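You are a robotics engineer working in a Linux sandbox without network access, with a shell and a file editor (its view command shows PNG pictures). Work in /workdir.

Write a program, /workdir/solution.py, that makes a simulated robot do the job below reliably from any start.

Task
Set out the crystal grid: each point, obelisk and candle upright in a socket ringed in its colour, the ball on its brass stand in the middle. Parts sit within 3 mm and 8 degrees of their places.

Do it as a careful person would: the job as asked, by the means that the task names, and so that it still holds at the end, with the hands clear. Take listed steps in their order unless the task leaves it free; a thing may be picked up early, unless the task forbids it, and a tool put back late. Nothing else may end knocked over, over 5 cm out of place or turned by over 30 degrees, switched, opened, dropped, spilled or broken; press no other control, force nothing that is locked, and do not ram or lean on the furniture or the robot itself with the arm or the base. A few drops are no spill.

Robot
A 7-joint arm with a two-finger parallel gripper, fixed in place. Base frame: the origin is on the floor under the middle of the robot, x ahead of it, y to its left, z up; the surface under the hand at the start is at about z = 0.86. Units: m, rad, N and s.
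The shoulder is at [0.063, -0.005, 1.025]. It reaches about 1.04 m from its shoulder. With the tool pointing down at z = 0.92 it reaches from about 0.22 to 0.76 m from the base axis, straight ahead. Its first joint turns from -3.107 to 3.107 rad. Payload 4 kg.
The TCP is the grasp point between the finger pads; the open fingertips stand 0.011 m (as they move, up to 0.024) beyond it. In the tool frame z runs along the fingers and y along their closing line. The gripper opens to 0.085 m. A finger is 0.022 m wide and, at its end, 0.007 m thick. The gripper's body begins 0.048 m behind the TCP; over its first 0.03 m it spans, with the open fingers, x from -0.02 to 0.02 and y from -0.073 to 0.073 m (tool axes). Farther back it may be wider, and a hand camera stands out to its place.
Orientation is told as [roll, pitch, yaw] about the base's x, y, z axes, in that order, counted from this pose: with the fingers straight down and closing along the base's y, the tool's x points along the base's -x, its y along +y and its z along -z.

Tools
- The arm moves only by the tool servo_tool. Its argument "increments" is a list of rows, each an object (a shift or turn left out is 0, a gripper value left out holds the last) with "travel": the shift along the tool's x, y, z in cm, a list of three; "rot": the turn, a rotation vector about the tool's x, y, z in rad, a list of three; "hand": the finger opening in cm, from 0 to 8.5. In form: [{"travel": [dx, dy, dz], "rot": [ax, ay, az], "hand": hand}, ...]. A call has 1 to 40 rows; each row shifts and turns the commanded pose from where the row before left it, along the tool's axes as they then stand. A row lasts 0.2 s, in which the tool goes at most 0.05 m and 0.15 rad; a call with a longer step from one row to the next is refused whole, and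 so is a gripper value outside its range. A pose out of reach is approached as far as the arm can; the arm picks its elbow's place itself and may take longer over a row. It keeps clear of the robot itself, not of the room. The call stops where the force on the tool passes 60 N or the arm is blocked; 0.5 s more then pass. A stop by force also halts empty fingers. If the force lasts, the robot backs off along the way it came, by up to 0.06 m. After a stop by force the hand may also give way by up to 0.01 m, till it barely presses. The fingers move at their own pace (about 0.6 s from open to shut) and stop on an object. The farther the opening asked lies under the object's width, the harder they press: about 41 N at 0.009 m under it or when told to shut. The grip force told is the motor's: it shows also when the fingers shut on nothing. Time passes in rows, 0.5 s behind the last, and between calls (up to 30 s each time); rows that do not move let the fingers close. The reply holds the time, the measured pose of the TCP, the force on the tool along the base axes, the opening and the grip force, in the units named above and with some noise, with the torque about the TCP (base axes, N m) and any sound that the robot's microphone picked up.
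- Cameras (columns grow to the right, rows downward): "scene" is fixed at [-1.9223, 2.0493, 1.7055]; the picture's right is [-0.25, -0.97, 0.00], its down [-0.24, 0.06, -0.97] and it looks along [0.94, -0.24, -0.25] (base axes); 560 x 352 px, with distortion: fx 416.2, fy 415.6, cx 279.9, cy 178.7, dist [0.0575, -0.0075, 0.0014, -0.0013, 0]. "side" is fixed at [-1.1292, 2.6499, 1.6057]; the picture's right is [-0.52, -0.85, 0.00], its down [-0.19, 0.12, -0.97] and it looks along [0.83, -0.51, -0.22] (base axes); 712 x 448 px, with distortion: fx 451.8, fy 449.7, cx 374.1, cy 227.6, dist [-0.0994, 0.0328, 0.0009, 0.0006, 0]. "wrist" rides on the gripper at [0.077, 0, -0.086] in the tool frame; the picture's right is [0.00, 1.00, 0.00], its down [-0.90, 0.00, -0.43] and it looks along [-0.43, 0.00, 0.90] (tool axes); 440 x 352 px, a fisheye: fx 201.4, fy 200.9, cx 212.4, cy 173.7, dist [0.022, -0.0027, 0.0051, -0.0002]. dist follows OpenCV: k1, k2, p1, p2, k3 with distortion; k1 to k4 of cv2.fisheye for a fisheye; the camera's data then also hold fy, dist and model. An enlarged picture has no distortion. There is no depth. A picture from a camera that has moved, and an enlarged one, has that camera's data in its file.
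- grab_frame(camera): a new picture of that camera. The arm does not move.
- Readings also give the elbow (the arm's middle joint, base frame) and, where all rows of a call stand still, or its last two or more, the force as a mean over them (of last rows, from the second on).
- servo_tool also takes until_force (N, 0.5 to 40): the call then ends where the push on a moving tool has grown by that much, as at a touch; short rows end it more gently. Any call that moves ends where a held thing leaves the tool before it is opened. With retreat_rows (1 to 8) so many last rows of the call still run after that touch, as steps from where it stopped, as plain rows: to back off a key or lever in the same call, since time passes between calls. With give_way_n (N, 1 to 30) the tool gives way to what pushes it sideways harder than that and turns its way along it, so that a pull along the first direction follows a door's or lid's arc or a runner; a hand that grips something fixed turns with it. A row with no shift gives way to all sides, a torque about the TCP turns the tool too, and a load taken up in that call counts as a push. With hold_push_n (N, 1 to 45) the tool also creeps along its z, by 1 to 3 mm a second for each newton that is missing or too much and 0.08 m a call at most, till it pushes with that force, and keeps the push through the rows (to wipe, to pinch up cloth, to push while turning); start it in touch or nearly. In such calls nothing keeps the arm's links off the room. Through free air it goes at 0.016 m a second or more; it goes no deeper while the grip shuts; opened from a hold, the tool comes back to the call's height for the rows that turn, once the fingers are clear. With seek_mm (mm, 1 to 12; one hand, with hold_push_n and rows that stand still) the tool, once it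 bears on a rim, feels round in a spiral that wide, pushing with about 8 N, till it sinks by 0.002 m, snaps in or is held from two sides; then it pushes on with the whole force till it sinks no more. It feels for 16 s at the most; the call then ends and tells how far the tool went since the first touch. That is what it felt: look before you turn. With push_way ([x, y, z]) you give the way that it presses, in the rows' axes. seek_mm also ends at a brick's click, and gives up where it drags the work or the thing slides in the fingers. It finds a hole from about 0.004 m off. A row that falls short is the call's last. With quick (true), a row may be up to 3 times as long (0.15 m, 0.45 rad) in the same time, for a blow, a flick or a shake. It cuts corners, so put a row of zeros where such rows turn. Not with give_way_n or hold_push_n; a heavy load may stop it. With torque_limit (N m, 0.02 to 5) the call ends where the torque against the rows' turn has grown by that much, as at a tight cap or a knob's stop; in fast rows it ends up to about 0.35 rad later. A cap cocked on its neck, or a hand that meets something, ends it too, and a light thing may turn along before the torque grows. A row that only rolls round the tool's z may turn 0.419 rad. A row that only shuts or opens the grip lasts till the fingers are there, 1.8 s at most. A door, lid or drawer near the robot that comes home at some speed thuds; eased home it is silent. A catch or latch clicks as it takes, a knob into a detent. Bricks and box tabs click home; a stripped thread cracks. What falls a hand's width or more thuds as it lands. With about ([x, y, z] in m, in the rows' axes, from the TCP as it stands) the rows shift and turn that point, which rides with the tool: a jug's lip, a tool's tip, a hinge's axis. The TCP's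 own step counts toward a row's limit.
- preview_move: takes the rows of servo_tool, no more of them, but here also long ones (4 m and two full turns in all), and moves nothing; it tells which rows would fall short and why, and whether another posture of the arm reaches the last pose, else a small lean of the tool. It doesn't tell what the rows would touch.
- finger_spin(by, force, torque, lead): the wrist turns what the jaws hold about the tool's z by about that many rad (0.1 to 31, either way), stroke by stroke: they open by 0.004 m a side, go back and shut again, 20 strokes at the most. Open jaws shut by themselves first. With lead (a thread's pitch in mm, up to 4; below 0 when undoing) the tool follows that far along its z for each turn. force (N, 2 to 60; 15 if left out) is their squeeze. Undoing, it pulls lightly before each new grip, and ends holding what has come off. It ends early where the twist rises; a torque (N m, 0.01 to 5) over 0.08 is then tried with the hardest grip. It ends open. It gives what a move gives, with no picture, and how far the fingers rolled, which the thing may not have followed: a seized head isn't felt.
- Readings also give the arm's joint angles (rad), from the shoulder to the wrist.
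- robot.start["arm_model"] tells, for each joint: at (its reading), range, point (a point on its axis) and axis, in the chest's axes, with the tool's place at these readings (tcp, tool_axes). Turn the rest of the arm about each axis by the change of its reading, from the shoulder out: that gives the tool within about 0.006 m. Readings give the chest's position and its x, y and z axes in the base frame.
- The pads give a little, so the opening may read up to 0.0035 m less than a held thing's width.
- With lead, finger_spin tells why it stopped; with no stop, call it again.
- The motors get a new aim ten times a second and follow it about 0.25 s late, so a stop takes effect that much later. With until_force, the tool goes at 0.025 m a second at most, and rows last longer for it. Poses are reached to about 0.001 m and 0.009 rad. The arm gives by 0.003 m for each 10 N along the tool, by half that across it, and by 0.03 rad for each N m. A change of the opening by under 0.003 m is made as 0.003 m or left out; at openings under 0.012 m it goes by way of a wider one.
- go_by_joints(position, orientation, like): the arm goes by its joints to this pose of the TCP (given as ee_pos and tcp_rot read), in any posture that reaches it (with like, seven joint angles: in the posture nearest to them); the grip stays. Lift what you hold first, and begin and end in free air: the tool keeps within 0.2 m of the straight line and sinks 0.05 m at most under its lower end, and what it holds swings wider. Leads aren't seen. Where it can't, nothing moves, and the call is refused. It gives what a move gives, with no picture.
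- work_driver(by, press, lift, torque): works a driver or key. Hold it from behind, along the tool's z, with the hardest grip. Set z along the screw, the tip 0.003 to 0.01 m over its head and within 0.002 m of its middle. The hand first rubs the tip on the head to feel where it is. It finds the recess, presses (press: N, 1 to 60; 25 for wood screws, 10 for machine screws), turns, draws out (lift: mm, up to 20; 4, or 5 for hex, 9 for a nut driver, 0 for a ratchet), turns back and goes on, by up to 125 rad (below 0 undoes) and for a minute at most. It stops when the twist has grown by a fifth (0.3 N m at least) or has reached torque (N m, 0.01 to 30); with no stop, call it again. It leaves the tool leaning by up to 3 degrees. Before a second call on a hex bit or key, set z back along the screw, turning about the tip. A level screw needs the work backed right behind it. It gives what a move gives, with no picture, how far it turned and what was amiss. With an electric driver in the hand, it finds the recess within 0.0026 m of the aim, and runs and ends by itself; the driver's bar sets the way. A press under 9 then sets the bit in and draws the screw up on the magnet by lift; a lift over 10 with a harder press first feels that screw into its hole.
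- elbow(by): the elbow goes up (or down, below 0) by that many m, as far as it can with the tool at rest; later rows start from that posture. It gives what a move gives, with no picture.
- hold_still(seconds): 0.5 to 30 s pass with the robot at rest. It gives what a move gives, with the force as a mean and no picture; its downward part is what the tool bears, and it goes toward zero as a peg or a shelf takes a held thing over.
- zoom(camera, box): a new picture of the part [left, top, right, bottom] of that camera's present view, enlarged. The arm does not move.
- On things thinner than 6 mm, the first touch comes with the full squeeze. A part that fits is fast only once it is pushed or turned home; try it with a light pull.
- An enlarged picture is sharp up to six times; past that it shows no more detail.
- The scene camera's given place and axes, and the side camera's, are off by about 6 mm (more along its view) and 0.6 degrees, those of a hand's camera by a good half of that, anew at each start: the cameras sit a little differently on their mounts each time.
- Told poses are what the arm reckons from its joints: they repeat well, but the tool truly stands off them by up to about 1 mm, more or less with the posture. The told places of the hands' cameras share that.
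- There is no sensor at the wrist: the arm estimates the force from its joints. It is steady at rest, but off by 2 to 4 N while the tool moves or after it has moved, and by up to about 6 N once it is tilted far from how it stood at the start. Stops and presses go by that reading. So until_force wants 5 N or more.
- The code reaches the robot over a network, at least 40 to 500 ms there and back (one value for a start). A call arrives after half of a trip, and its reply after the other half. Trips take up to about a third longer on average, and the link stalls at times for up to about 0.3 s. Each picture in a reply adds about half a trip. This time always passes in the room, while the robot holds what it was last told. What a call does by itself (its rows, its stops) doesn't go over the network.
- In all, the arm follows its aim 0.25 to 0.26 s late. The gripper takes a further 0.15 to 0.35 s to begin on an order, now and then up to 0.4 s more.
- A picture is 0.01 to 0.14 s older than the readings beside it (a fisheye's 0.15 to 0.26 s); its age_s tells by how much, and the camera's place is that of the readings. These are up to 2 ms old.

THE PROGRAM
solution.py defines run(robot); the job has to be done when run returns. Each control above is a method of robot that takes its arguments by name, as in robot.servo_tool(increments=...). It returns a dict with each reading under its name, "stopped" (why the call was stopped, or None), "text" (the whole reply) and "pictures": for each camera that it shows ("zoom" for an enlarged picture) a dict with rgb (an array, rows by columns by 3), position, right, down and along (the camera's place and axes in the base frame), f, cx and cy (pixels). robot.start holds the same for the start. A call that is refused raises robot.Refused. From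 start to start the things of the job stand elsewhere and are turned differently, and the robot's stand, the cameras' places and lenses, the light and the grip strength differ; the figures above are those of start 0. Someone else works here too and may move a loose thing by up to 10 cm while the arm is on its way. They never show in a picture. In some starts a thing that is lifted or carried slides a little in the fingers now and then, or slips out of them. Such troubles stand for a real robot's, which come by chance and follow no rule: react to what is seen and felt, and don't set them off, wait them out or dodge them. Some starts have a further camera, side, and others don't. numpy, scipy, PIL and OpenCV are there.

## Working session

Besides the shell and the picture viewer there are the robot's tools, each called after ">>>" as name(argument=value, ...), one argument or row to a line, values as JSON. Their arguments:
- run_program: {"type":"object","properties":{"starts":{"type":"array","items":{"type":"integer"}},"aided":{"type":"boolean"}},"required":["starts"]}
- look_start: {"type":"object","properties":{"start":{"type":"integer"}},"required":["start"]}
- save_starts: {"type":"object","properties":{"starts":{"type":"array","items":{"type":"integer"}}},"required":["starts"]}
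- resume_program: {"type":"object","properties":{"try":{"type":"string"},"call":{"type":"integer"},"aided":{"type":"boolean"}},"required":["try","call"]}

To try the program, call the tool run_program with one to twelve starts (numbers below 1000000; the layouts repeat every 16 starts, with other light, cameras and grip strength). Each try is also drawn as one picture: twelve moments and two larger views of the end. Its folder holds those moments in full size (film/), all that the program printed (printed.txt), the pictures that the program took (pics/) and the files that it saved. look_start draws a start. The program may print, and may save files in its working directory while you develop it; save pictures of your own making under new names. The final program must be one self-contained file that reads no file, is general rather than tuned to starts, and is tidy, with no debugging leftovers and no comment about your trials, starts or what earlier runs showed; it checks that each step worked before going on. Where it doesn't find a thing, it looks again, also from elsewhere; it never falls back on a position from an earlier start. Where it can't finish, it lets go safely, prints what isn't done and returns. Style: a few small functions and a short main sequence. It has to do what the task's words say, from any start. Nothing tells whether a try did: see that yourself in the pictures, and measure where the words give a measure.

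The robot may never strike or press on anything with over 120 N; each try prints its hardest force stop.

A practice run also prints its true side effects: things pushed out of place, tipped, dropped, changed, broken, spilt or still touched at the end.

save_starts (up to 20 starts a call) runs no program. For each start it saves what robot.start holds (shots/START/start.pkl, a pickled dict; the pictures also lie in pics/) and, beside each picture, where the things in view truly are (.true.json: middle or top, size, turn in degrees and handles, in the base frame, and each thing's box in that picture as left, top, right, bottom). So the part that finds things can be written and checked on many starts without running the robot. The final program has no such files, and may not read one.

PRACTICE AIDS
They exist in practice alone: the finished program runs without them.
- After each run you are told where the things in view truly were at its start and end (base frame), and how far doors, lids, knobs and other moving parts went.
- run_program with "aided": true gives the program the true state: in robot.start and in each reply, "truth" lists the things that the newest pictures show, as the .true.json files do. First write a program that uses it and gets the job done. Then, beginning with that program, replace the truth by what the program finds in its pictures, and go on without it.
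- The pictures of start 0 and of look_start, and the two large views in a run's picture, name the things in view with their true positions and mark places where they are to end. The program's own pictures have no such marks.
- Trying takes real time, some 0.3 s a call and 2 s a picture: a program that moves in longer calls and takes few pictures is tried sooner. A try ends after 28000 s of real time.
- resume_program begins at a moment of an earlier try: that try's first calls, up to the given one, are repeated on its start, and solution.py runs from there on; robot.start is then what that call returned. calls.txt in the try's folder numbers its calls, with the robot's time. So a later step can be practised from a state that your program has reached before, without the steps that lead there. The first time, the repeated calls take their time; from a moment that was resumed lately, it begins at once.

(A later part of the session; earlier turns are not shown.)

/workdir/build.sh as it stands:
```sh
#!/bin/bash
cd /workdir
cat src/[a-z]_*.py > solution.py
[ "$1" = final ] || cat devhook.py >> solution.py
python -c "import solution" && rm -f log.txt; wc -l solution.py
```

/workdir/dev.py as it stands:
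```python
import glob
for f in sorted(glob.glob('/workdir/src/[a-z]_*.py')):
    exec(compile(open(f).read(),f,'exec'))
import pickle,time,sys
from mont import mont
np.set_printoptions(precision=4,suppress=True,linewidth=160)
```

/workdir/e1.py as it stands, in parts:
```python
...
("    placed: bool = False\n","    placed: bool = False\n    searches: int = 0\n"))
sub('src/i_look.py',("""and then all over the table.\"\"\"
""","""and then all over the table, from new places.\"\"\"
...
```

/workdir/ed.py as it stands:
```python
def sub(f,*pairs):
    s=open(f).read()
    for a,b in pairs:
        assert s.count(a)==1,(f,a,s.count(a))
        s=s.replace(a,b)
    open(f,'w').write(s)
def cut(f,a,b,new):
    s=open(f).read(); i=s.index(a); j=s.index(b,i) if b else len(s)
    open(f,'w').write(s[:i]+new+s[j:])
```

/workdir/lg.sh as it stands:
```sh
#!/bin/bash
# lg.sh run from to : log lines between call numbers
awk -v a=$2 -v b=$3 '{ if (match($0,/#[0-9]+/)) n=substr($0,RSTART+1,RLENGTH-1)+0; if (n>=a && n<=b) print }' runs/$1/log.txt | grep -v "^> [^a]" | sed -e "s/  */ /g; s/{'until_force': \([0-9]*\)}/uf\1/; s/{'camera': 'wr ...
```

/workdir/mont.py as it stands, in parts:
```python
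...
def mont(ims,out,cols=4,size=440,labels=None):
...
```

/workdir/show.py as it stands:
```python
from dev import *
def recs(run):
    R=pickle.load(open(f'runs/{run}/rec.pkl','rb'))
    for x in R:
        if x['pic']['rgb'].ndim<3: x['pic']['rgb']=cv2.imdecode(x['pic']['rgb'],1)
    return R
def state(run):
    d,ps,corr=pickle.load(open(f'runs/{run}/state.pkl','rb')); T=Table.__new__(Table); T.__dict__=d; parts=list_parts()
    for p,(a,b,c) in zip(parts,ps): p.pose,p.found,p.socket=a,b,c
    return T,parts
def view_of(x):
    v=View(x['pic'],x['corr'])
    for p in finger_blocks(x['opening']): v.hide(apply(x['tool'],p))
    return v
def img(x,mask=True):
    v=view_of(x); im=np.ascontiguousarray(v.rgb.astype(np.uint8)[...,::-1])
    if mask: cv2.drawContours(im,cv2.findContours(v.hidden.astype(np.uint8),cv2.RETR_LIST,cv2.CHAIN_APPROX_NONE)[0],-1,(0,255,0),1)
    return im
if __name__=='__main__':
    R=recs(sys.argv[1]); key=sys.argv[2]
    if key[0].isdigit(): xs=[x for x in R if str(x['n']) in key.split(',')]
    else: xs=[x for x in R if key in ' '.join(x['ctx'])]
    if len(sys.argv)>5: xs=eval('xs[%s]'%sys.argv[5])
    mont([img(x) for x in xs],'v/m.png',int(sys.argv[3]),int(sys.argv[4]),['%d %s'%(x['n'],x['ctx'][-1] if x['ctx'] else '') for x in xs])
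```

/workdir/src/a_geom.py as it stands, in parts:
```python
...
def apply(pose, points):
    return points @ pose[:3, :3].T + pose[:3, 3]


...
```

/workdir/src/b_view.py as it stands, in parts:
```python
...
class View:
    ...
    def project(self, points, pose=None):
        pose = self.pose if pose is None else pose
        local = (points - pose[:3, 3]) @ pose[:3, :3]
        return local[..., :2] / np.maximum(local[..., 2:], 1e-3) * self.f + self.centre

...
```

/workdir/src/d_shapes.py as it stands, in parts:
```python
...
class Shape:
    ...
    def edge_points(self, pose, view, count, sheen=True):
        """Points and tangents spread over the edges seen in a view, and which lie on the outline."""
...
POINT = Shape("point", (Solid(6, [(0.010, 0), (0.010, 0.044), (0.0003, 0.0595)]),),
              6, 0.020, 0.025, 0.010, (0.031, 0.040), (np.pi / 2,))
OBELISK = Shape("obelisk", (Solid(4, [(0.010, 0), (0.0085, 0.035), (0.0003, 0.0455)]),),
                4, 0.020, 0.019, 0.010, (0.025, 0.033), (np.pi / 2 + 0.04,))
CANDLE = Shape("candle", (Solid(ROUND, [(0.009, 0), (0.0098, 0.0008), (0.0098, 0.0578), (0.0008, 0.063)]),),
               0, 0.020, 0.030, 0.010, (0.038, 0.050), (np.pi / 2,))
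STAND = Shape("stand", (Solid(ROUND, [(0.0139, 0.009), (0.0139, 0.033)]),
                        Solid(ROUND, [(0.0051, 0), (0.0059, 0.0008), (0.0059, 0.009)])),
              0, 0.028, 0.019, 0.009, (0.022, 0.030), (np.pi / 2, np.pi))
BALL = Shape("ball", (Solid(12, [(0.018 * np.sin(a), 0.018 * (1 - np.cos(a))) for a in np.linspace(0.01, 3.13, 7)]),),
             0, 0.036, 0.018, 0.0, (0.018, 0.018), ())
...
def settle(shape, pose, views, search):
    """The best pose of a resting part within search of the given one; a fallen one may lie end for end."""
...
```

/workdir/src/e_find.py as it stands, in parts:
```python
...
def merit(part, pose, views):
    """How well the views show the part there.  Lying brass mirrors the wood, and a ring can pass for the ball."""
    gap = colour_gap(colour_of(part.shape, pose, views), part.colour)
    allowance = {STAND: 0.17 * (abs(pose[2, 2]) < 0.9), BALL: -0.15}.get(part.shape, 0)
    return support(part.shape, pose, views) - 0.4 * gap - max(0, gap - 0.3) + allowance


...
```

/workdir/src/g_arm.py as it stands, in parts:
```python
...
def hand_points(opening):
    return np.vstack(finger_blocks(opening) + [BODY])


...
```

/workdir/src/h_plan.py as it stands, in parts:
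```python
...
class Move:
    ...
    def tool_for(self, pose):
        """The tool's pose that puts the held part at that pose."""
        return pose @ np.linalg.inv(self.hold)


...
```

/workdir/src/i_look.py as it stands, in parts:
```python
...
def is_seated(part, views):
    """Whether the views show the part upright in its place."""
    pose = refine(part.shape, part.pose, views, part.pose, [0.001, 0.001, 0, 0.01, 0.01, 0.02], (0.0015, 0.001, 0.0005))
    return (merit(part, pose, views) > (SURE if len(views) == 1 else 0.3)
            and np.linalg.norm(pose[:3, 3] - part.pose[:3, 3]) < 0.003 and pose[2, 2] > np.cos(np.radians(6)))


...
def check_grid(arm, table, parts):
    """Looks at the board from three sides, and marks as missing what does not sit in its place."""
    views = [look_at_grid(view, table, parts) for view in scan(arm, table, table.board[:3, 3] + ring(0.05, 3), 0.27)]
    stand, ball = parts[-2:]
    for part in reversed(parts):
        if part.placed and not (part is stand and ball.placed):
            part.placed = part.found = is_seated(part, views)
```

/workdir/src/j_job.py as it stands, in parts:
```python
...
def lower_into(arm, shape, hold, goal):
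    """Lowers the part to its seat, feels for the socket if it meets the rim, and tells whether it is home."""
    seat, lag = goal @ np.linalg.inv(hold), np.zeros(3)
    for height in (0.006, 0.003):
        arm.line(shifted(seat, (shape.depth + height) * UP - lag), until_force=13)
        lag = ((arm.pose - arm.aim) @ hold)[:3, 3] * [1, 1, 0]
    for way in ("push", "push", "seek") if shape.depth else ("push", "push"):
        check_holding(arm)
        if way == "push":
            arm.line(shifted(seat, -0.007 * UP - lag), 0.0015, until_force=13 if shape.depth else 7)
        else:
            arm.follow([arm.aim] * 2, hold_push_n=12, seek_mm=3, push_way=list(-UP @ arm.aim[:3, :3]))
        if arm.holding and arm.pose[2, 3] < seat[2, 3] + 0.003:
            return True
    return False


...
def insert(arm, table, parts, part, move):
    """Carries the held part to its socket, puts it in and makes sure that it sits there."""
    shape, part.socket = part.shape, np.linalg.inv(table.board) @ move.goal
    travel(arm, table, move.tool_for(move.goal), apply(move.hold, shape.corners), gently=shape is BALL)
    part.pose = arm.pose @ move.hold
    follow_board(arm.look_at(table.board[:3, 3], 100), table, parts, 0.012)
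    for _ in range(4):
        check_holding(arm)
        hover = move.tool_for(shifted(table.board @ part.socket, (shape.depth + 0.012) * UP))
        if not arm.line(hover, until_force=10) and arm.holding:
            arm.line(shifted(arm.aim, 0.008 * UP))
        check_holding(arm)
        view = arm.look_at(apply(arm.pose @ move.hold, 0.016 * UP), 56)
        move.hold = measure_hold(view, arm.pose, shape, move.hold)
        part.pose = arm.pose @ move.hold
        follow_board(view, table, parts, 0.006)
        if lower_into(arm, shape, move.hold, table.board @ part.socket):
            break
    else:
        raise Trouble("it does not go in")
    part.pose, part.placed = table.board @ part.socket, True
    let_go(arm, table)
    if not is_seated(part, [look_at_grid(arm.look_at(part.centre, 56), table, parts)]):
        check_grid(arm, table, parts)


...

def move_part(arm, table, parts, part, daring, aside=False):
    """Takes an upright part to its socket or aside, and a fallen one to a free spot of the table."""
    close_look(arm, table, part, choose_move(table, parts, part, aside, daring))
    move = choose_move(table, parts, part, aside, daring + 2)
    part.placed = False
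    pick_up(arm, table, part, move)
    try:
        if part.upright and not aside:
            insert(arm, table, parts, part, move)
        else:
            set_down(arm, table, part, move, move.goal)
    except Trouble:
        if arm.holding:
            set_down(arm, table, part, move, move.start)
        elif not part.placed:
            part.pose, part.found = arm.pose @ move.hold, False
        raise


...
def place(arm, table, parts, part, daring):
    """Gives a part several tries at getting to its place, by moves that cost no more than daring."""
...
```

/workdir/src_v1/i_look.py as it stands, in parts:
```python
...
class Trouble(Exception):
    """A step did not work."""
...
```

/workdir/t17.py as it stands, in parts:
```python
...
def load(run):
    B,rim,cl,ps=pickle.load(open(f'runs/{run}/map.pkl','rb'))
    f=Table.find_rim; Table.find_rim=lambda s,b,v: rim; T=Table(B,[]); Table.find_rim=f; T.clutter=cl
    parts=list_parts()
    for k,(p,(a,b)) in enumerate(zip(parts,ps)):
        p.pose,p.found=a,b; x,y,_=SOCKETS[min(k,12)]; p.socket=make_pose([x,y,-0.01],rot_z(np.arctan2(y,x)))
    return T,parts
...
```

View /workdir/v/m.png

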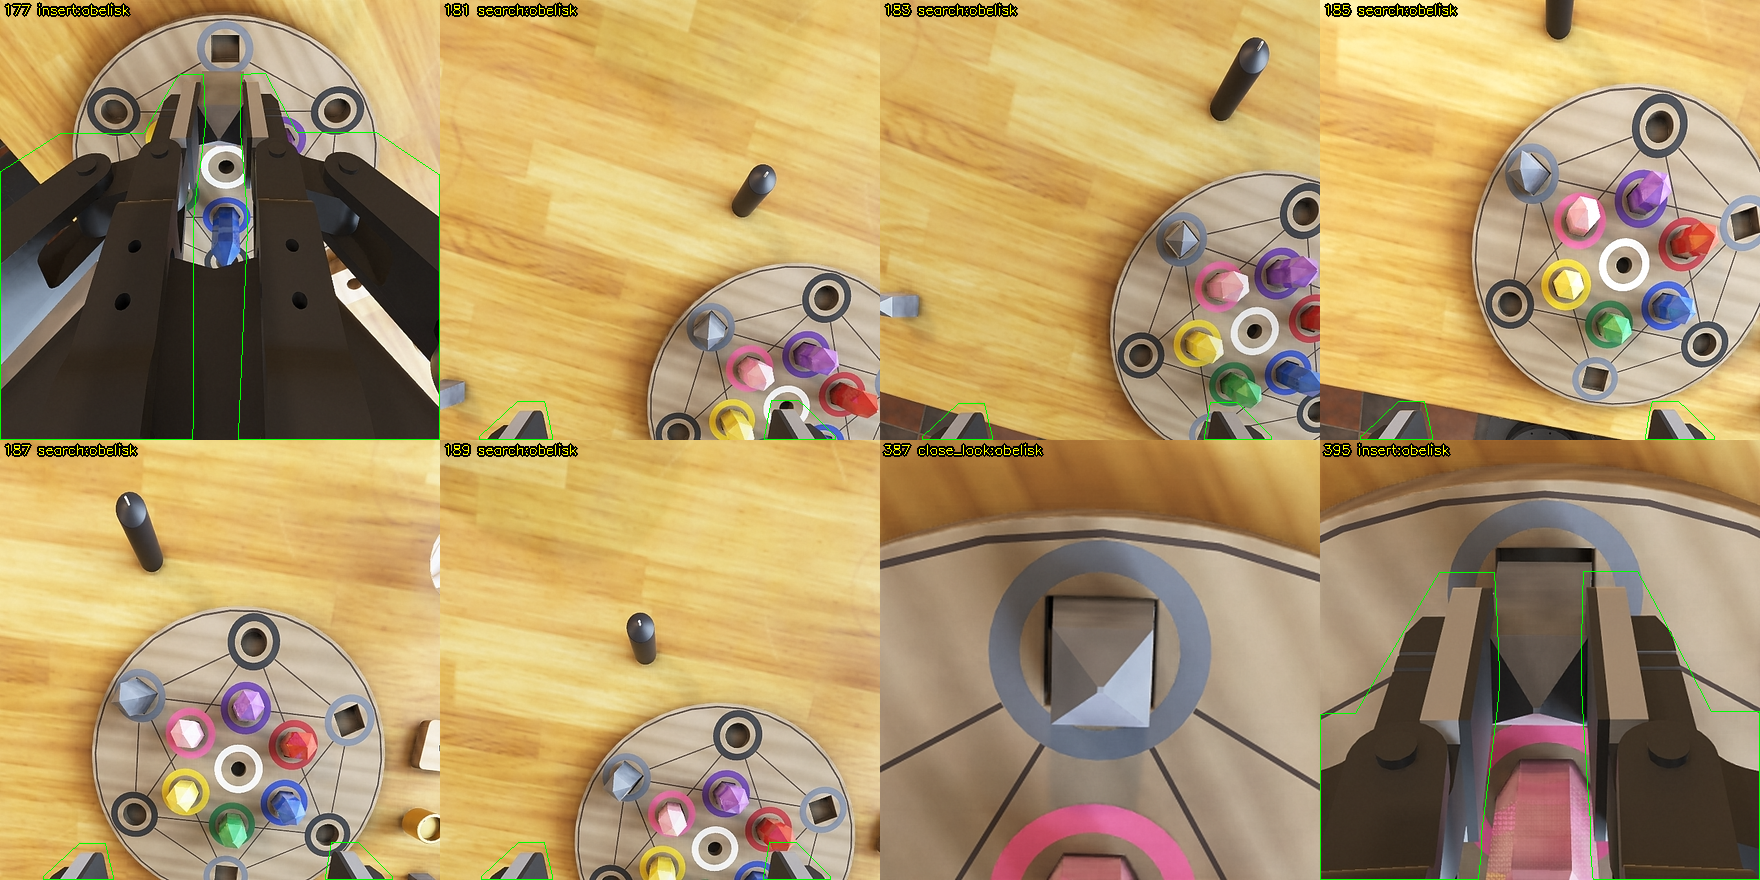

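```bash
cd /workdir && python - <<'E'
from ed import *
sub('src/i_look.py',
('''and marks as missing what does not sit in its place."""''','''and marks what does not sit in its place."""'''),
("part.placed = part.found = is_seated(part, views)","part.placed = is_seated(part, views)"))
sub('src/j_job.py',
('''            part.pose, part.found = arm.pose @ move.hold, False
''','''            note_fall(part, arm.pose @ move.hold, move.goal)
'''),
('''def move_part(''','''def note_fall(part, pose, goal):
    """A part that slipped right over its goal is looked for there first."""
    part.found = np.linalg.norm((pose - goal)[:2, 3]) < 0.006
    part.pose = goal if part.found else pose


def move_part('''),
('''    for height in (0.006, 0.003):
''','''    if apply(seat, hand_points(arm.opening))[:, 2].min() < goal[2, 3] + (shape.depth or -0.02):
        raise Trouble("it has slid too far up in the fingers")
    for height in (0.006, 0.003):
'''))
E
cat > t38.py <<'E'
# would an empty socket pass a close look?  use the hover views' neighbours: study_board views are empty-board views
from show import *
for run in sys.argv[1:]:
    T,parts=state(run); R=[x for x in pickle.load(open(f'runs/{run}/rec.pkl','rb')) if 'study_board' in x['ctx']]
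    out=[]
    for x in R[-2:]:
        x['pic']['rgb']=cv2.imdecode(x['pic']['rgb'],1); v=view_of(x); v.floor=T.board[2,3]-.002
        out.append([merit(p,settle(p.shape,T.board@p.socket,[v],.008),[v]) for p in parts])
    print(run,(100*np.max(out,0)).round().astype(int))
E
python t38.py 021_start42 021_start33 021_start34 020_start20
```

```text
021_start42 [  4  18  -8  16  -7 -12  -6  24  -6  18  20 -33   2  27]
021_start33 [  6  24  -9  13  -7  -9   1  24  -4  30 -33   9   7  35]
021_start34 [ 4 21 -3 16 -3 -8 -7 29 29 19 -7  5  2 48]
020_start20 [  5  21 -10  13  -5  -5  -3  -8  14   0  -8  14  -7  21]
```

```bash
cd /workdir && python - <<'E'
from ed import *
sub('src/j_job.py',
('''    if apply(seat, hand_points(arm.opening))[:, 2].min() < goal[2, 3] + (shape.depth or -0.02):
        raise Trouble("it has slid too far up in the fingers")
''',''),
('''        if lower_into(arm, shape, move.hold, table.board @ part.socket):
            break
''','''        move.goal = table.board @ part.socket
        if apply(move.tool_for(move.goal), hand_points(arm.opening))[:, 2].min() < table.board[2, 3]:
            raise Trouble("it has slid too far up in the fingers")
        if lower_into(arm, shape, move.hold, move.goal):
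            break
'''),
("part.pose, part.placed = table.board @ part.socket, True","part.pose, part.placed = move.goal, True"))
E
./build.sh; rm -rf runs/00[0-9]_*/pics runs/01[0-8]_*/pics
```

```text
1613 solution.py
```

>>> run_program(
  starts=[42,103,26,40,41,43,44,45],
)

```text
start 42: the program ran to its end; ended at 524 s after 312 calls; force stops 0; side effects: none; picture: runs/022_start42/film.png
truly, at the start (base frame, m): amethyst point middle [0.632, 0.416, 0.89], turned -30.0 degrees; rose quartz point middle [0.768, -0.123, 0.89], turned 134.0 degrees; citrine point middle [0.66, 0.281, 0.89], turned -77.0 degrees; aventurine point middle [0.65, -0.285, 0.89], turned -48.0 degrees; sodalite point middle [0.607, 0.32, 0.89], turned -139.0 degrees; jasper point middle [0.613, -0.338, 0.89], turned 103.0 degrees; agate obelisk middle [0.569, -0.118, 0.883], turned -81.0 degrees; spell candle middle [0.814, 0.186, 0.891], turned -167.0 degrees; agate obelisk middle [0.565, 0.393, 0.883], turned 11.0 degrees; spell candle middle [0.571, -0.162, 0.891], turned -160.0 degrees; agate obelisk middle [0.505, 0.319, 0.883], turned -64.0 degrees; spell candle middle [0.584, -0.289, 0.891], turned 142.0 degrees; ball stand middle [0.633, -0.093, 0.876], turned -23.0 degrees; crystal ball middle [0.749, -0.201, 0.878], turned -26.0 degrees; cork ring middle [0.63, -0.171, 0.864], turned -87.0 degrees; stand block middle [0.706, -0.097, 0.867], turned -87.0 degrees
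truly, at the end (base frame, m): amethyst point middle [0.709, 0.089, 0.9], turned -57.0 degrees; rose quartz point middle [0.68, 0.133, 0.9], turned 123.0 degrees; citrine point middle [0.628, 0.129, 0.9], turned -116.0 degrees; aventurine point middle [0.604, 0.083, 0.9], turned -57.0 degrees; sodalite point middle [0.633, 0.04, 0.9], turned -177.0 degrees; jasper point middle [0.685, 0.043, 0.9], turned 63.0 degrees; agate obelisk middle [0.713, -0.001, 0.893], turned -57.0 degrees; spell candle middle [0.76, 0.091, 0.901], turned -179.0 degrees; agate obelisk middle [0.553, 0.08, 0.893], turned 94.0 degrees; spell candle middle [0.599, 0.174, 0.901], turned 144.0 degrees; agate obelisk middle [0.704, 0.179, 0.893], turned -27.0 degrees; spell candle middle [0.61, -0.007, 0.901], turned -141.0 degrees; ball stand middle [0.656, 0.086, 0.887], turned -5.0 degrees; crystal ball middle [0.656, 0.086, 0.918], turned -8.0 degrees; grid board middle [0.656, 0.086, 0.87], turned -87.0 degrees; stand block middle [0.706, -0.097, 0.867], turned -87.0 degrees
truly, parts that move: cauldron handle turns from 0 (shut) to 207 (open) degrees: -0 at the start, -0 to -0 on the way, -0 at the end
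The crystal grid is set out.

start 103: the program ran to its end; ended at 667 s after 356 calls; force stops 0; side effects: none; picture: runs/022_start103/film.png
truly, at the start (base frame, m): amethyst point middle [0.617, 0.347, 0.89], turned 87.0 degrees; rose quartz point middle [0.511, -0.048, 0.89], turned 96.0 degrees; citrine point middle [0.633, 0.415, 0.89], turned 166.0 degrees; aventurine point middle [0.635, -0.324, 0.89], turned -89.0 degrees; sodalite point middle [0.576, 0.452, 0.89], turned -8.0 degrees; jasper point middle [0.539, -0.252, 0.89], turned -71.0 degrees; agate obelisk middle [0.441, -0.096, 0.883], turned -93.0 degrees; spell candle middle [0.696, 0.332, 0.891], turned -63.0 degrees; agate obelisk middle [0.551, 0.383, 0.883], turned -176.0 degrees; spell candle middle [0.675, -0.091, 0.891], turned 165.0 degrees; agate obelisk middle [0.762, 0.28, 0.883], turned -56.0 degrees; spell candle middle [0.58, -0.166, 0.891], turned 47.0 degrees; ball stand middle [0.556, -0.072, 0.874], turned -82.0 degrees; crystal ball middle [0.632, -0.225, 0.878], turned 53.0 degrees; grid board middle [0.592, 0.109, 0.87], turned -93.0 degrees; cork ring middle [0.537, -0.143, 0.864], turned -93.0 degrees
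truly, at the end (base frame, m): amethyst point middle [0.645, 0.106, 0.9], turned 57.0 degrees; rose quartz point middle [0.622, 0.152, 0.9], turned 116.0 degrees; citrine point middle [0.569, 0.155, 0.9], turned 117.0 degrees; aventurine point middle [0.541, 0.112, 0.9], turned -4.0 degrees; sodalite point middle [0.564, 0.066, 0.9], turned -64.0 degrees; jasper point middle [0.616, 0.063, 0.9], turned -124.0 degrees; agate obelisk middle [0.64, 0.016, 0.893], turned -154.0 degrees; spell candle middle [0.546, 0.202, 0.901], turned -141.0 degrees; agate obelisk middle [0.489, 0.116, 0.893], turned 177.0 degrees; spell candle middle [0.535, 0.023, 0.901], turned -169.0 degrees; agate obelisk middle [0.65, 0.196, 0.893], turned -34.0 degrees; spell candle middle [0.697, 0.102, 0.901], turned 59.0 degrees; ball stand middle [0.593, 0.11, 0.887], turned 75.0 degrees; crystal ball middle [0.593, 0.11, 0.918], turned 127.0 degrees; grid board middle [0.593, 0.109, 0.87], turned -93.0 degrees; stand block middle [0.614, -0.08, 0.867], turned -83.0 degrees
truly, parts that move: cauldron handle turns from 0 (shut) to 207 (open) degrees: -0 at the start, -0 to -0 on the way, -0 at the end
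citrine point: it slipped out of the fingers
citrine point: it is not where it was
The crystal grid is set out.

start 26: the program ran to its end; ended at 562 s after 337 calls; force stops 0; side effects: none; picture: runs/022_start26/film.png
truly, at the start (base frame, m): amethyst point middle [0.632, 0.416, 0.89], turned -30.0 degrees; rose quartz point middle [0.768, -0.123, 0.89], turned 134.0 degrees; citrine point middle [0.66, 0.281, 0.89], turned -77.0 degrees; aventurine point middle [0.65, -0.284, 0.89], turned -48.0 degrees; sodalite point middle [0.607, 0.321, 0.89], turned -139.0 degrees; jasper point middle [0.613, -0.338, 0.89], turned 103.0 degrees; agate obelisk middle [0.569, -0.118, 0.883], turned -81.0 degrees; spell candle middle [0.813, 0.186, 0.891], turned -167.0 degrees; agate obelisk middle [0.565, 0.393, 0.883], turned 11.0 degrees; spell candle middle [0.571, -0.162, 0.891], turned -160.0 degrees; agate obelisk middle [0.505, 0.319, 0.883], turned -64.0 degrees; spell candle middle [0.584, -0.289, 0.891], turned 142.0 degrees; ball stand middle [0.633, -0.093, 0.876], turned -23.0 degrees; crystal ball middle [0.749, -0.201, 0.878], turned -26.0 degrees; grid board middle [0.656, 0.086, 0.87], turned -87.0 degrees
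truly, at the end (base frame, m): amethyst point middle [0.708, 0.089, 0.9], turned -57.0 degrees; rose quartz point middle [0.68, 0.133, 0.9], turned 123.0 degrees; citrine point middle [0.628, 0.131, 0.9], turned -117.0 degrees; aventurine point middle [0.605, 0.084, 0.9], turned -57.0 degrees; sodalite point middle [0.633, 0.04, 0.9], turned -177.0 degrees; jasper point middle [0.684, 0.043, 0.9], turned -177.0 degrees; agate obelisk middle [0.553, 0.082, 0.893], turned -177.0 degrees; spell candle middle [0.599, 0.173, 0.901], turned 136.0 degrees; agate obelisk middle [0.713, -0.001, 0.893], turned -57.0 degrees; spell candle middle [0.609, -0.006, 0.901], turned -112.0 degrees; agate obelisk middle [0.704, 0.179, 0.893], turned -26.0 degrees; spell candle middle [0.76, 0.092, 0.901], turned -169.0 degrees; ball stand middle [0.656, 0.086, 0.887], turned 10.0 degrees; crystal ball middle [0.656, 0.086, 0.918], turned 22.0 degrees; grid board middle [0.656, 0.086, 0.87], turned -87.0 degrees; stand block middle [0.706, -0.096, 0.867], turned -87.0 degrees
truly, parts that move: cauldron handle turns from 0 (shut) to 207 (open) degrees: -0 at the start, -0 to -0 on the way, -0 at the end
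The crystal grid is set out.

start 40: the program ran to its end; ended at 734 s after 355 calls; force stops 0; side effects: none; picture: runs/022_start40/film.png
truly, at the start (base frame, m): amethyst point middle [0.637, 0.303, 0.89], turned 26.0 degrees; rose quartz point middle [0.755, -0.041, 0.89], turned 141.0 degrees; citrine point middle [0.706, 0.368, 0.89], turned 43.0 degrees; aventurine point middle [0.658, -0.209, 0.89], turned 144.0 degrees; sodalite point middle [0.687, 0.217, 0.89], turned -6.0 degrees; jasper point middle [0.468, -0.21, 0.89], turned 112.0 degrees; agate obelisk middle [0.604, -0.329, 0.883], turned 3.0 degrees; spell candle middle [0.575, 0.27, 0.891], turned 63.0 degrees; agate obelisk middle [0.528, 0.214, 0.883], turned -9.0 degrees; spell candle middle [0.472, -0.157, 0.891], turned 23.0 degrees; agate obelisk middle [0.623, 0.224, 0.883], turned -48.0 degrees; spell candle middle [0.532, -0.127, 0.891], turned 136.0 degrees; ball stand middle [0.591, -0.203, 0.876], turned -51.0 degrees; crystal ball middle [0.546, -0.341, 0.878], turned -47.0 degrees; grid board middle [0.583, 0.042, 0.87], turned -89.0 degrees
truly, at the end (base frame, m): amethyst point middle [0.635, 0.043, 0.9], turned 1.0 degrees; rose quartz point middle [0.608, 0.087, 0.9], turned -179.0 degrees; citrine point middle [0.556, 0.086, 0.9], turned 61.0 degrees; aventurine point middle [0.531, 0.041, 0.9], turned -179.0 degrees; sodalite point middle [0.557, -0.004, 0.9], turned -59.0 degrees; jasper point middle [0.61, -0.003, 0.9], turned -119.0 degrees; agate obelisk middle [0.633, 0.133, 0.893], turned 61.0 degrees; spell candle middle [0.686, 0.043, 0.901], turned 30.0 degrees; agate obelisk middle [0.636, -0.048, 0.893], turned -149.0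 degrees; spell candle middle [0.532, -0.05, 0.901], turned 113.0 degrees; agate obelisk middle [0.479, 0.04, 0.893], turned 91.0 degrees; spell candle middle [0.528, 0.131, 0.901], turned 123.0 degrees; ball stand middle [0.583, 0.042, 0.887], turned 40.0 degrees; crystal ball middle [0.583, 0.042, 0.918], turned -1.0 degrees; grid board middle [0.583, 0.042, 0.87], turned -89.0 degrees; stand block middle [0.625, -0.142, 0.867], turned -89.0 degrees
truly, parts that move: cauldron handle turns from 0 (shut) to 207 (open) degrees: -0 at the start, -0 to -0 on the way, -0 at the end
obelisk: stopped in row 5: the held thing left the tool; the commanded pose is now the measured one
The crystal grid is set out.

start 41: the program ran to its end; ended at 578 s after 312 calls; force stops 0; side effects: none; picture: runs/022_start41/film.png
truly, at the start (base frame, m): amethyst point middle [0.514, 0.348, 0.89], turned -166.0 degrees; rose quartz point middle [0.547, -0.359, 0.89], turned 157.0 degrees; citrine point middle [0.514, 0.244, 0.89], turned 106.0 degrees; aventurine point middle [0.536, -0.248, 0.89], turned 165.0 degrees; sodalite point middle [0.612, 0.313, 0.89], turned -53.0 degrees; jasper point middle [0.445, -0.32, 0.89], turned -130.0 degrees; agate obelisk middle [0.792, -0.035, 0.883], turned -24.0 degrees; spell candle middle [0.67, 0.355, 0.891], turned 159.0 degrees; agate obelisk middle [0.6, 0.226, 0.883], turned 102.0 degrees; spell candle middle [0.576, -0.292, 0.891], turned 69.0 degrees; agate obelisk middle [0.692, 0.281, 0.883], turned -88.0 degrees; spell candle middle [0.582, -0.212, 0.891], turned 172.0 degrees; ball stand middle [0.454, -0.163, 0.876], turned 137.0 degrees; crystal ball middle [0.486, -0.249, 0.878], turned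 10.0 degrees; grid board middle [0.592, 0.064, 0.87], turned -93.0 degrees; cork ring middle [0.54, -0.189, 0.864], turned -93.0 degrees
truly, at the end (base frame, m): amethyst point middle [0.644, 0.061, 0.9], turned 178.0 degrees; rose quartz point middle [0.621, 0.108, 0.9], turned 57.0 degrees; citrine point middle [0.568, 0.109, 0.9], turned 118.0 degrees; aventurine point middle [0.541, 0.066, 0.9], turned 177.0 degrees; sodalite point middle [0.564, 0.02, 0.9], turned -122.0 degrees; jasper point middle [0.616, 0.018, 0.9], turned 177.0 degrees; agate obelisk middle [0.649, 0.152, 0.893], turned 57.0 degrees; spell candle middle [0.536, -0.024, 0.901], turned 172.0 degrees; agate obelisk middle [0.641, -0.029, 0.893], turned 27.0 degrees; spell candle middle [0.697, 0.059, 0.901], turned 81.0 degrees; agate obelisk middle [0.489, 0.068, 0.893], turned -93.0 degrees; spell candle middle [0.545, 0.156, 0.901], turned -175.0 degrees; ball stand middle [0.593, 0.064, 0.887], turned -106.0 degrees; crystal ball middle [0.593, 0.064, 0.918], turned 36.0 degrees; grid board middle [0.592, 0.064, 0.87], turned -93.0 degrees; stand block middle [0.624, -0.123, 0.867], turned -93.0 degrees
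truly, parts that move: cauldron handle turns from 0 (shut) to 207 (open) degrees: -0 at the start, -0 to -0 on the way, -0 at the end
The crystal grid is set out.

start 43: the program ran to its end; ended at 840 s after 360 calls; force stops 0; side effects: none; picture: runs/022_start43/film.png
truly, at the start (base frame, m): amethyst point middle [0.642, 0.406, 0.89], turned 0.0 degrees; rose quartz point middle [0.666, -0.214, 0.89], turned -136.0 degrees; citrine point middle [0.604, 0.36, 0.89], turned -80.0 degrees; aventurine point middle [0.682, -0.287, 0.89], turned 90.0 degrees; sodalite point middle [0.492, 0.33, 0.89], turned 122.0 degrees; jasper point middle [0.588, -0.34, 0.89], turned -169.0 degrees; agate obelisk middle [0.526, -0.336, 0.883], turned 129.0 degrees; spell candle middle [0.566, 0.308, 0.891], turned 38.0 degrees; agate obelisk middle [0.706, 0.304, 0.883], turned 19.0 degrees; spell candle middle [0.567, -0.111, 0.891], turned 24.0 degrees; agate obelisk middle [0.491, 0.387, 0.883], turned 12.0 degrees; spell candle middle [0.737, -0.106, 0.891], turned 178.0 degrees; ball stand middle [0.504, -0.12, 0.876], turned -103.0 degrees; crystal ball middle [0.542, -0.24, 0.878], turned -140.0 degrees; cork ring middle [0.602, -0.179, 0.864], turned -85.0 degrees; grid board middle [0.62, 0.078, 0.87], turned -85.0 degrees
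truly, at the end (base frame, m): amethyst point middle [0.672, 0.084, 0.9], turned 125.0 degrees; rose quartz point middle [0.642, 0.126, 0.9], turned -115.0 degrees; citrine point middle [0.59, 0.123, 0.9], turned -115.0 degrees; aventurine point middle [0.569, 0.075, 0.9], turned 125.0 degrees; sodalite point middle [0.598, 0.032, 0.9], turned 5.0 degrees; jasper point middle [0.65, 0.038, 0.9], turned 125.0 degrees; agate obelisk middle [0.665, 0.174, 0.893], turned 155.0 degrees; spell candle middle [0.576, -0.015, 0.901], turned 58.0 degrees; agate obelisk middle [0.68, -0.005, 0.893], turned -55.0 degrees; spell candle middle [0.56, 0.165, 0.901], turned 0.0 degrees; agate obelisk middle [0.517, 0.07, 0.893], turned 5.0 degrees; spell candle middle [0.724, 0.088, 0.901], turned -176.0 degrees; ball stand middle [0.62, 0.08, 0.887], turned -53.0 degrees; crystal ball middle [0.62, 0.08, 0.918], turned -77.0 degrees; grid board middle [0.62, 0.08, 0.87], turned -85.0 degrees; stand block middle [0.675, -0.103, 0.867], turned -85.0 degrees
truly, parts that move: cauldron handle turns from 0 (shut) to 207 (open) degrees: -0 at the start, -0 to -0 on the way, -0 at the end
amethyst point: stopped in row 6: the held thing left the tool; the commanded pose is now the measured one
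The crystal grid is set out.

start 44: the program ran to its end; ended at 608 s after 342 calls; force stops 0; side effects: none; picture: runs/022_start44/film.png
truly, at the start (base frame, m): amethyst point middle [0.658, -0.207, 0.89], turned 142.0 degrees; rose quartz point middle [0.227, -0.648, 0.89], turned -105.0 degrees; citrine point middle [0.59, -0.412, 0.89], turned -73.0 degrees; aventurine point middle [0.217, -0.487, 0.89], turned 59.0 degrees; sodalite point middle [0.527, -0.15, 0.89], turned -20.0 degrees; jasper point middle [0.175, -0.621, 0.89], turned 124.0 degrees; agate obelisk middle [0.213, -0.433, 0.883], turned 149.0 degrees; spell candle middle [0.618, -0.097, 0.891], turned -86.0 degrees; agate obelisk middle [0.481, -0.229, 0.883], turned -9.0 degrees; spell candle middle [0.197, -0.573, 0.891], turned -132.0 degrees; agate obelisk middle [0.446, -0.133, 0.883], turned -156.0 degrees; spell candle middle [0.01, -0.565, 0.891], turned -45.0 degrees; ball stand middle [0.264, -0.6, 0.876], turned 175.0 degrees; crystal ball middle [0.077, -0.531, 0.878], turned 4.0 degrees; grid board middle [0.368, -0.36, 0.87], turned -133.0 degrees; stand block middle [0.27, -0.523, 0.867], turned -133.0 degrees
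truly, at the end (base frame, m): amethyst point middle [0.406, -0.396, 0.9], turned 77.0 degrees; rose quartz point middle [0.418, -0.346, 0.9], turned -103.0 degrees; citrine point middle [0.379, -0.309, 0.9], turned -103.0 degrees; aventurine point middle [0.33, -0.326, 0.9], turned -163.0 degrees; sodalite point middle [0.317, -0.375, 0.9], turned -103.0 degrees; jasper point middle [0.356, -0.411, 0.9], turned -163.0 degrees; agate obelisk middle [0.468, -0.331, 0.893], turned -163.0 degrees; spell candle middle [0.268, -0.391, 0.901], turned -83.0 degrees; agate obelisk middle [0.344, -0.462, 0.893], turned -103.0 degrees; spell candle middle [0.391, -0.259, 0.901], turned -131.0 degrees; agate obelisk middle [0.292, -0.29, 0.893], turned 137.0 degrees; spell candle middle [0.444, -0.432, 0.901], turned -43.0 degrees; ball stand middle [0.368, -0.36, 0.887], turned -180.0 degrees; crystal ball middle [0.368, -0.36, 0.918], turned 66.0 degrees; grid board middle [0.368, -0.36, 0.87], turned -133.0 degrees; black salt jar lid middle [0.39, -0.614, 0.942], turned -145.0 degrees
truly, parts that move: cauldron handle turns from 0 (shut) to 207 (open) degrees: -0 at the start, -0 to -0 on the way, -0 at the end
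aventurine point: stopped in row 4: the held thing left the tool; the commanded pose is now the measured one
The crystal grid is set out.

start 45: the program ran to its end; ended at 708 s after 377 calls; force stops 0; side effects: none; picture: runs/022_start45/film.png
truly, at the start (base frame, m): amethyst point middle [0.547, 0.207, 0.89], turned 145.0 degrees; rose quartz point middle [0.564, -0.344, 0.89], turned 10.0 degrees; citrine point middle [0.483, 0.375, 0.89], turned 141.0 degrees; aventurine point middle [0.436, -0.383, 0.89], turned 34.0 degrees; sodalite point middle [0.493, 0.18, 0.89], turned 66.0 degrees; jasper point middle [0.755, -0.051, 0.89], turned 139.0 degrees; agate obelisk middle [0.466, -0.243, 0.883], turned 177.0 degrees; spell candle middle [0.712, 0.235, 0.891], turned 146.0 degrees; agate obelisk middle [0.567, 0.304, 0.883], turned 101.0 degrees; spell candle middle [0.465, -0.296, 0.891], turned 2.0 degrees; agate obelisk middle [0.537, 0.259, 0.883], turned -115.0 degrees; spell candle middle [0.525, -0.202, 0.891], turned 67.0 degrees; ball stand middle [0.474, -0.202, 0.876], turned -12.0 degrees; crystal ball middle [0.583, -0.26, 0.878], turned -160.0 degrees
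truly, at the end (base frame, m): amethyst point middle [0.633, -0.013, 0.9], turned 117.0 degrees; rose quartz point middle [0.609, 0.034, 0.9], turned -3.0 degrees; citrine point middle [0.558, 0.037, 0.9], turned 117.0 degrees; aventurine point middle [0.53, -0.007, 0.9], turned -3.0 degrees; sodalite point middle [0.553, -0.054, 0.9], turned -3.0 degrees; jasper point middle [0.606, -0.057, 0.9], turned 177.0 degrees; agate obelisk middle [0.629, -0.103, 0.893], turned -153.0 degrees; spell candle middle [0.525, -0.097, 0.901], turned 174.0 degrees; agate obelisk middle [0.638, 0.078, 0.893], turned 147.0 degrees; spell candle middle [0.535, 0.082, 0.901], turned -30.0 degrees; agate obelisk middle [0.478, -0.005, 0.893], turned -3.0 degrees; spell candle middle [0.685, -0.015, 0.901], turned 50.0 degrees; ball stand middle [0.582, -0.01, 0.887], turned -1.0 degrees; crystal ball middle [0.582, -0.01, 0.918], turned 167.0 degrees; grid board middle [0.581, -0.01, 0.87], turned -93.0 degrees; stand block middle [0.612, -0.197, 0.867], turned -93.0 degrees
truly, parts that move: cauldron handle turns from 0 (shut) to 207 (open) degrees: -0 at the start, -0 to -0 on the way, -0 at the end
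obelisk: stopped in row 6: the held thing left the tool; the commanded pose is now the measured one
obelisk: stopped in row 5: the held thing left the tool; the commanded pose is now the measured one
The crystal grid is set out.
```

```bash
cd /workdir && python sm.py 022 | cut -c1-130
```

```text
022_start103 {'sight': 0.46, 'close': 0.67, 'board': 0.76, 'hold': 0.67, 'seat1': 0.6, 'seat3': 0.39}
     #115 citr insert it slipped out of the fingers 
     #118 citr close_look it is not where it was merit 0.09
     #128 sight 0.36 citr [574. 138. 890.] 0.46 TILT 90
     #158 aven cost 12.71 w 20 tilt 27/27
     #343 ball dfoot [-6.69 -0.22 20.64] drot [-0.03 -0. -0. ] fit 0.46 0.69 SLID
022_start26 {'sight': 0.5, 'close': 0.79, 'board': 0.81, 'hold': 0.39, 'seat1': 0.64, 'seat3': 0.28}
     #216 obelisk dfoot [1.39 1.14 1.07] drot [ 0.65 -0.39 -0.08] fit 0.75 0.75 SLID
     #221 obel seek [-0.0005, -0.0006, -0.0097]
     #312 is_seated 0.0s obelisk False n3 0.28 [ 0.28 -0.22 0. ] 0.1
022_start40 {'sight': 0.65, 'close': 0.75, 'board': 0.83, 'hold': 0.67, 'seat1': 0.73, 'seat3': 0.4}
     #195 obel insert stopped in row 5: the held thing left the tool; the commanded pose is now
     #206 sight 0.5 obel [599. 251. 869.] 0.76 TILT 92
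     #208 obel cost 9.37 w 20 tilt -10/-10
     #295 cand seek [-0.0029, -0.0021, 0.0002]
022_start41 {'sight': 0.61, 'close': 0.8, 'board': 0.76, 'hold': 0.72, 'seat1': 0.74, 'seat3': 0.42}
022_start42 {'sight': 0.54, 'close': 0.8, 'board': 0.66, 'hold': 0.68, 'seat1': 0.69, 'seat3': 0.41}
022_start43 {'sight': 0.61, 'close': 0.79, 'board': 0.81, 'hold': 0.69, 'seat1': 0.71, 'seat3': 0.44}
     #79 amet insert stopped in row 6: the held thing left the tool; the commanded pose is now
     #89 sight 0.5 amet [682. 408. 870.] 0.73 TILT 90
     #145 rose seek [0.0003, 0.0019, -0.0015]
     #145 lower_into 0.0s point False foot [-0.16 1.66 13.97]
     #147 point dfoot [-1.06 0.62 11.84] drot [-0.65 -1.34 0.03] fit 0.45 0.73 SLID
     #152 rose seek [-0.0025, 0.0007, -0.0099]
     #284 cand seek [-0.001, -0.0009, -0.009]
     #347 ball dfoot [ 9.32 -0. 1.34] drot [-0. -0. 0.] fit 0.07 0.80 SLID
022_start44 {'sight': 0.63, 'close': 0.78, 'board': 0.83, 'hold': 0.65, 'seat1': 0.73, 'seat3': 0.42}
     #129 aven insert stopped in row 4: the held thing left the tool; the commanded pose is now
     #140 sight 0.5 aven [ 181. -485. 871.] 0.63 TILT 90
     #142 aven cost 10.67 w 23 tilt -20/70
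022_start45 {'sight': 0.55, 'close': 0.6, 'board': 0.81, 'hold': 0.66, 'seat1': 0.54, 'seat3': 0.41}
     #201 obel insert stopped in row 6: the held thing left the tool; the commanded pose is now
     #211 sight 0.5 obel [555. 296. 870.] 0.71 TILT 92
     #229 obel set_down stopped in row 5: the held thing left the tool; the commanded pose is n
     #240 sight 0.5 obel [500. 180. 870.] 0.70 TILT 92
```

```bash
cd /workdir && ./lg.sh 022_start103 338 349 150; grep -n "fit 0.3[0-9] \|fit [0-9.]* 0.3[0-9]" runs/022_start26/log.txt | cut -c1-150; ./lg.sh 022_start43 137 152 150;  ./lg.sh 022_start40 290 296 150
```

```text
 #338 t640 servo n1 0 p [ 628.1 -221. 889.7] err [ 1.16 0.48 -0.32] F [ 0.1 -3.2 0.4] open 35.5 g 33.8 q1 -0.22 
< pick_up 0.0s 
 #339 t642 servo n6 p [ 627.9 -221.4 994.5] err [ 0.96 0.08 -0.18] F [ 0.7 -2.5 -2.9] open 35.5 g 33.6 q1 -0.21 
 #340 t650 servo n37 p [589.3 107.5 994.3] err [ 1.24 0.29 -0.4 ] F [ 0.2 -2.9 -1.7] open 35.5 g 33.3 q1 -0.09 
 #341 zoom box [113, 103, 313, 303]}
 board d[ 0.09 -0.49 0.47] yaw -0.06 fit 0.85
 #342 t653 servo n3 uf10 p [589.2 107. 941.1] err [ 1.05 0.28 -0.83] F [ 0. -2.2 -1.1] open 35.5 g 33.4 q1 -0.09 
 #343 zoom box [157, 165, 269, 277]}
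< measure_hold 0.1s ball dfoot [-6.69 -0.22 20.64] drot [-0.03 -0. -0. ] fit 0.46 0.69 SLID
 board d[-0.32 -0.08 -0.11] yaw 0.01 fit 0.82
 #344 t655 servo n1 uf13 p [586.2 104.9 957. ] err [ 1.21 -0.04 -0.26] F [ 1.3 -1.2 -2. ] open 35.5 g 33.2 q1 -0.10 
 #345 t656 servo n1 uf13 p [584.5 105.4 953.4] err [ 0.74 0.37 -0.86] F [ 0.8 -1.2 -1.3] open 35.5 g 33.8 q1 -0.10 
 #346 t658 servo n7 uf7 p [585.2 104.3 943.4] err [ 0.88 -0.36 -0.86] F [ 1. -1.7 -1.5] open 35.5 g 33.5 q1 -0.10 
< lower_into 0.0s ball True foot [ 0.14 -0.73 -7.88]
 #347 t659 servo n1 4.75 p [585.2 104.2 943.4] err [ 0.88 -0.46 -0.86] F [ 1.2 -1.7 -0.9] open 48.1 g 0.1 q1 -0.10 
 #348 t660 servo n3 p [584.8 104.5 989.3] err [ 0.48 -0.16 -0.13] F [ 1.5 -2.4 -0.9] open 48.1 g 0.1 q1 -0.11 
 #349 zoom box [156, 147, 268, 259]}
 board d[ 0.79 0.53 -0.39] yaw 0.02 fit 0.92
< is_seated 0.0s ball True n1 0.70 [-0.03 0.48 0. ] 0.0
< insert 0.5s 
< advance 0.9s 
672:< measure_hold 0.3s obelisk dfoot [-0.1   1.03  0.13] drot [ 0.23  0.03 -0.07] fit 0.39 0.39
 #137 t331 servo n15 p [ 641.8 124.5 1011.2] err [ 0.06 -0.69 0.1 ] F [-1. -0.9 0.1] open 20.1 g 19.8 q1 0.24 
 #138 zoom box [156, 54, 356, 254]}
 board d[-0.1 0.15 0.43] yaw 0.01 fit 0.88
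 #139 t336 servo n4 uf10 p [641.8 125. 937.5] err [ 0.17 -0.34 -0.83] F [-1.5 -0.5 0.2] open 20.1 g 19.7 q1 0.24 
 #140 zoom box [157, 145, 269, 257]}
< measure_hold 0.3s point dfoot [ 0.29 0.05 -0.57] drot [-0.22 0.17 0.01] fit 0.84 0.84
 board d[ 0.3 0.01 -0.13] yaw 0.04 fit 0.96
 #141 t338 servo n1 uf13 p [642.3 125. 931.7] err [ 0.59 -0.32 0.07] F [ 0.5 -0.2 1.2] open 20.1 g 19.2 q1 0.24 
 #142 t340 servo n1 uf13 p [642.1 125. 931.8] err [ 1.19 -0.83 3.17] F [ 0.6 -0.5 4.5] open 20.1 g 20.0 q1 0.24 
 #143 t342 servo n14 uf13 p [642. 125.1 931.2] err [ 1.89 -1.23 22.57] F [-1.7 -0.9 1. ] open 20.1 g 19.2 q1 0.24 row 9: FORCE
 #144 t345 servo n16 uf13 p [642.1 125. 931.2] err [ 1.99 -1.33 22.57] F [ 0. -1.3 0.3] open 20.1 g 19.6 q1 0.24 row 9: FORCE
 #145 t363 servo n2 {'hold_push_n': 12, 'seek_mm': 3, 'push_way': [np.float64(-0.001999998666666933), np.float64(0.003999981333365866), np.float64(0.9
 TEXT mean force: [-0.15, -3.06, 7.53] | the tool went since the first touch: [0.0003, 0.0019, -0.0015]
< lower_into 0.0s point False foot [-0.16 1.66 13.97]
 #146 t364 servo n1 uf10 p [641.7 127.6 929.7] err [-0.01 2.28 -7.93] F [-2.4 -6.3 -1.5] open 20.1 g 19.3 q1 0.25 
 #147 zoom box [157, 145, 269, 257]}
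< measure_hold 0.3s point dfoot [-1.06 0.62 11.84] drot [-0.65 -1.34 0.03] fit 0.45 0.73 SLID
 board d[-0.17 0.18 -0.03] yaw -0.01 fit 0.96
 #148 t367 servo n1 uf13 p [641.4 129.5 943.9] err [0.1 3.95 0.46] F [-0.4 -1.5 -1.5] open 20.1 g 19.9 q1 0.24 
 #149 t368 servo n1 uf13 p [641.3 124.7 940.6] err [0.24 3.98 0.16] F [-1.4 0. -1.1] open 20.1 g 19.3 q1 0.23 
 #150 t371 servo n14 uf13 p [641.8 125.3 938.7] err [ 0.9 4.53 18.26] F [-1.8 -1.1 -0.1] open 20.1 g 19.5 q1 0.24 row 9: FORCE
 #151 t374 servo n13 uf13 p [641.7 125.5 938.8] err [ 0.8 4.73 18.36] F [-0.4 -0.7 -0.2] open 20.1 g 20.1 q1 0.24 row 8: FORCE
 #152 t380 servo n2 {'hold_push_n': 12, 'seek_mm': 3, 'push_way': [np.float64(-0.025997070765676537), np.float64(0.0239895853020057), np.float64(0.999
 TEXT mean force: [-1.33, -0.07, 6.24] | the tool went since the first touch: [-0.0025, 0.0007, -0.0099] | row 2: it sank and bears again, or is held 
< lower_into 0.0s point True foot [-1.02 0.85 1.28]
 #290 zoom box [154, 138, 266, 250]}
< measure_hold 0.3s candle dfoot [ 0.03 -0.16 -0.25] drot [-0.1 0.03 0.01] fit 0.67 0.67
 board d[ 0.16 -0.09 0.68] yaw -0.10 fit 0.95
 #291 t604 servo n1 uf13 p [529. 133.1 939.8] err [-0.22 0.51 0.06] F [1.6 0.7 2. ] open 20.0 g 24.2 q1 0.37 
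 #292 t605 servo n1 uf13 p [530.3 132.9 936.8] err [0.73 0.65 0.06] F [0.9 0.5 1.7] open 20.0 g 23.8 q1 0.37 
 #293 t608 servo n14 uf13 p [529.5 132.8 931.6] err [ 0.88 0.69 14.86] F [ 1.6 -0.8 -0.4] open 20.0 g 22.9 q1 0.37 row 11: FORCE
 #294 t610 servo n10 uf13 p [529.5 132.7 931.4] err [ 0.88 0.59 14.66] F [ 1.5 -0.4 0.4] open 20.0 g 23.7 q1 0.37 row 6: FORCE
 #295 t618 servo n2 {'hold_push_n': 12, 'seek_mm': 3, 'push_way': [np.float64(-0.004999979166692708), np.float64(0.001999973666735683), np.float64(0.9
 TEXT mean force: [0.34, -0.31, 7.88] | the tool went since the first touch: [-0.0029, -0.0021, 0.0002] | row 2: it sank and bears again, or is held f
< lower_into 0.0s candle True foot [-1.24 -1.12 -0.71]
 #296 t620 servo n1 3.2 p [527. 130.7 923. ] err [0. 0. 0.] F [ 2. -0.3 -0.8] open 31.7 g 0.1 q1 0.35 
```

```bash
cd /workdir && cat > t39.py <<'E'
from show import *
SH={s.name:s for s in (POINT,OBELISK,CANDLE,STAND,BALL)}
ims=[];labs=[]
for a in sys.argv[1:]:
    run,n=a.split(':')
    x=[x for x in pickle.load(open(f'runs/{run}/rec.pkl','rb')) if x['n']==int(n)][0]; x['pic']['rgb']=cv2.imdecode(x['pic']['rgb'],1)
    v=view_of(x); im=img(x,False); sh=SH[x['shape']]
    for h,c in ((x['hold0'],(0,255,0)),(x['hold1'],(0,0,255))):
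        for q in v.project(sh.edge_points(x['tool']@h,v,60)[0]): cv2.circle(im,tuple(q.round().astype(int)),1,c,-1)
    ims.append(im); labs.append(a)
mont(ims,'v/m.png',len(ims),440,labs)
E
sed -n 665,673p runs/022_start26/log.txt | grep zoom; python t39.py 022_start103:343 022_start43:347 022_start43:140 022_start26:$(sed -n 671p runs/022_start26/log.txt | grep -o "#[0-9]*" | tr -d '#')
```

```text
  #320 zoom {'camera': 'wrist', 'box': [111, 0, 311, 200]}
  #322 zoom {'camera': 'wrist', 'box': [151, 143, 263, 255]}Traceback (most recent call last):
  File "/workdir/t39.py", line 6, in <module>
    x=[x for x in pickle.load(open(f'runs/{run}/rec.pkl','rb')) if x['n']==int(n)][0]; x['pic']['rgb']=cv2.imdecode(x['pic']['rgb'],1)
                                                                           ~~~^^^
ValueError: invalid literal for int() with base 10: ''
```

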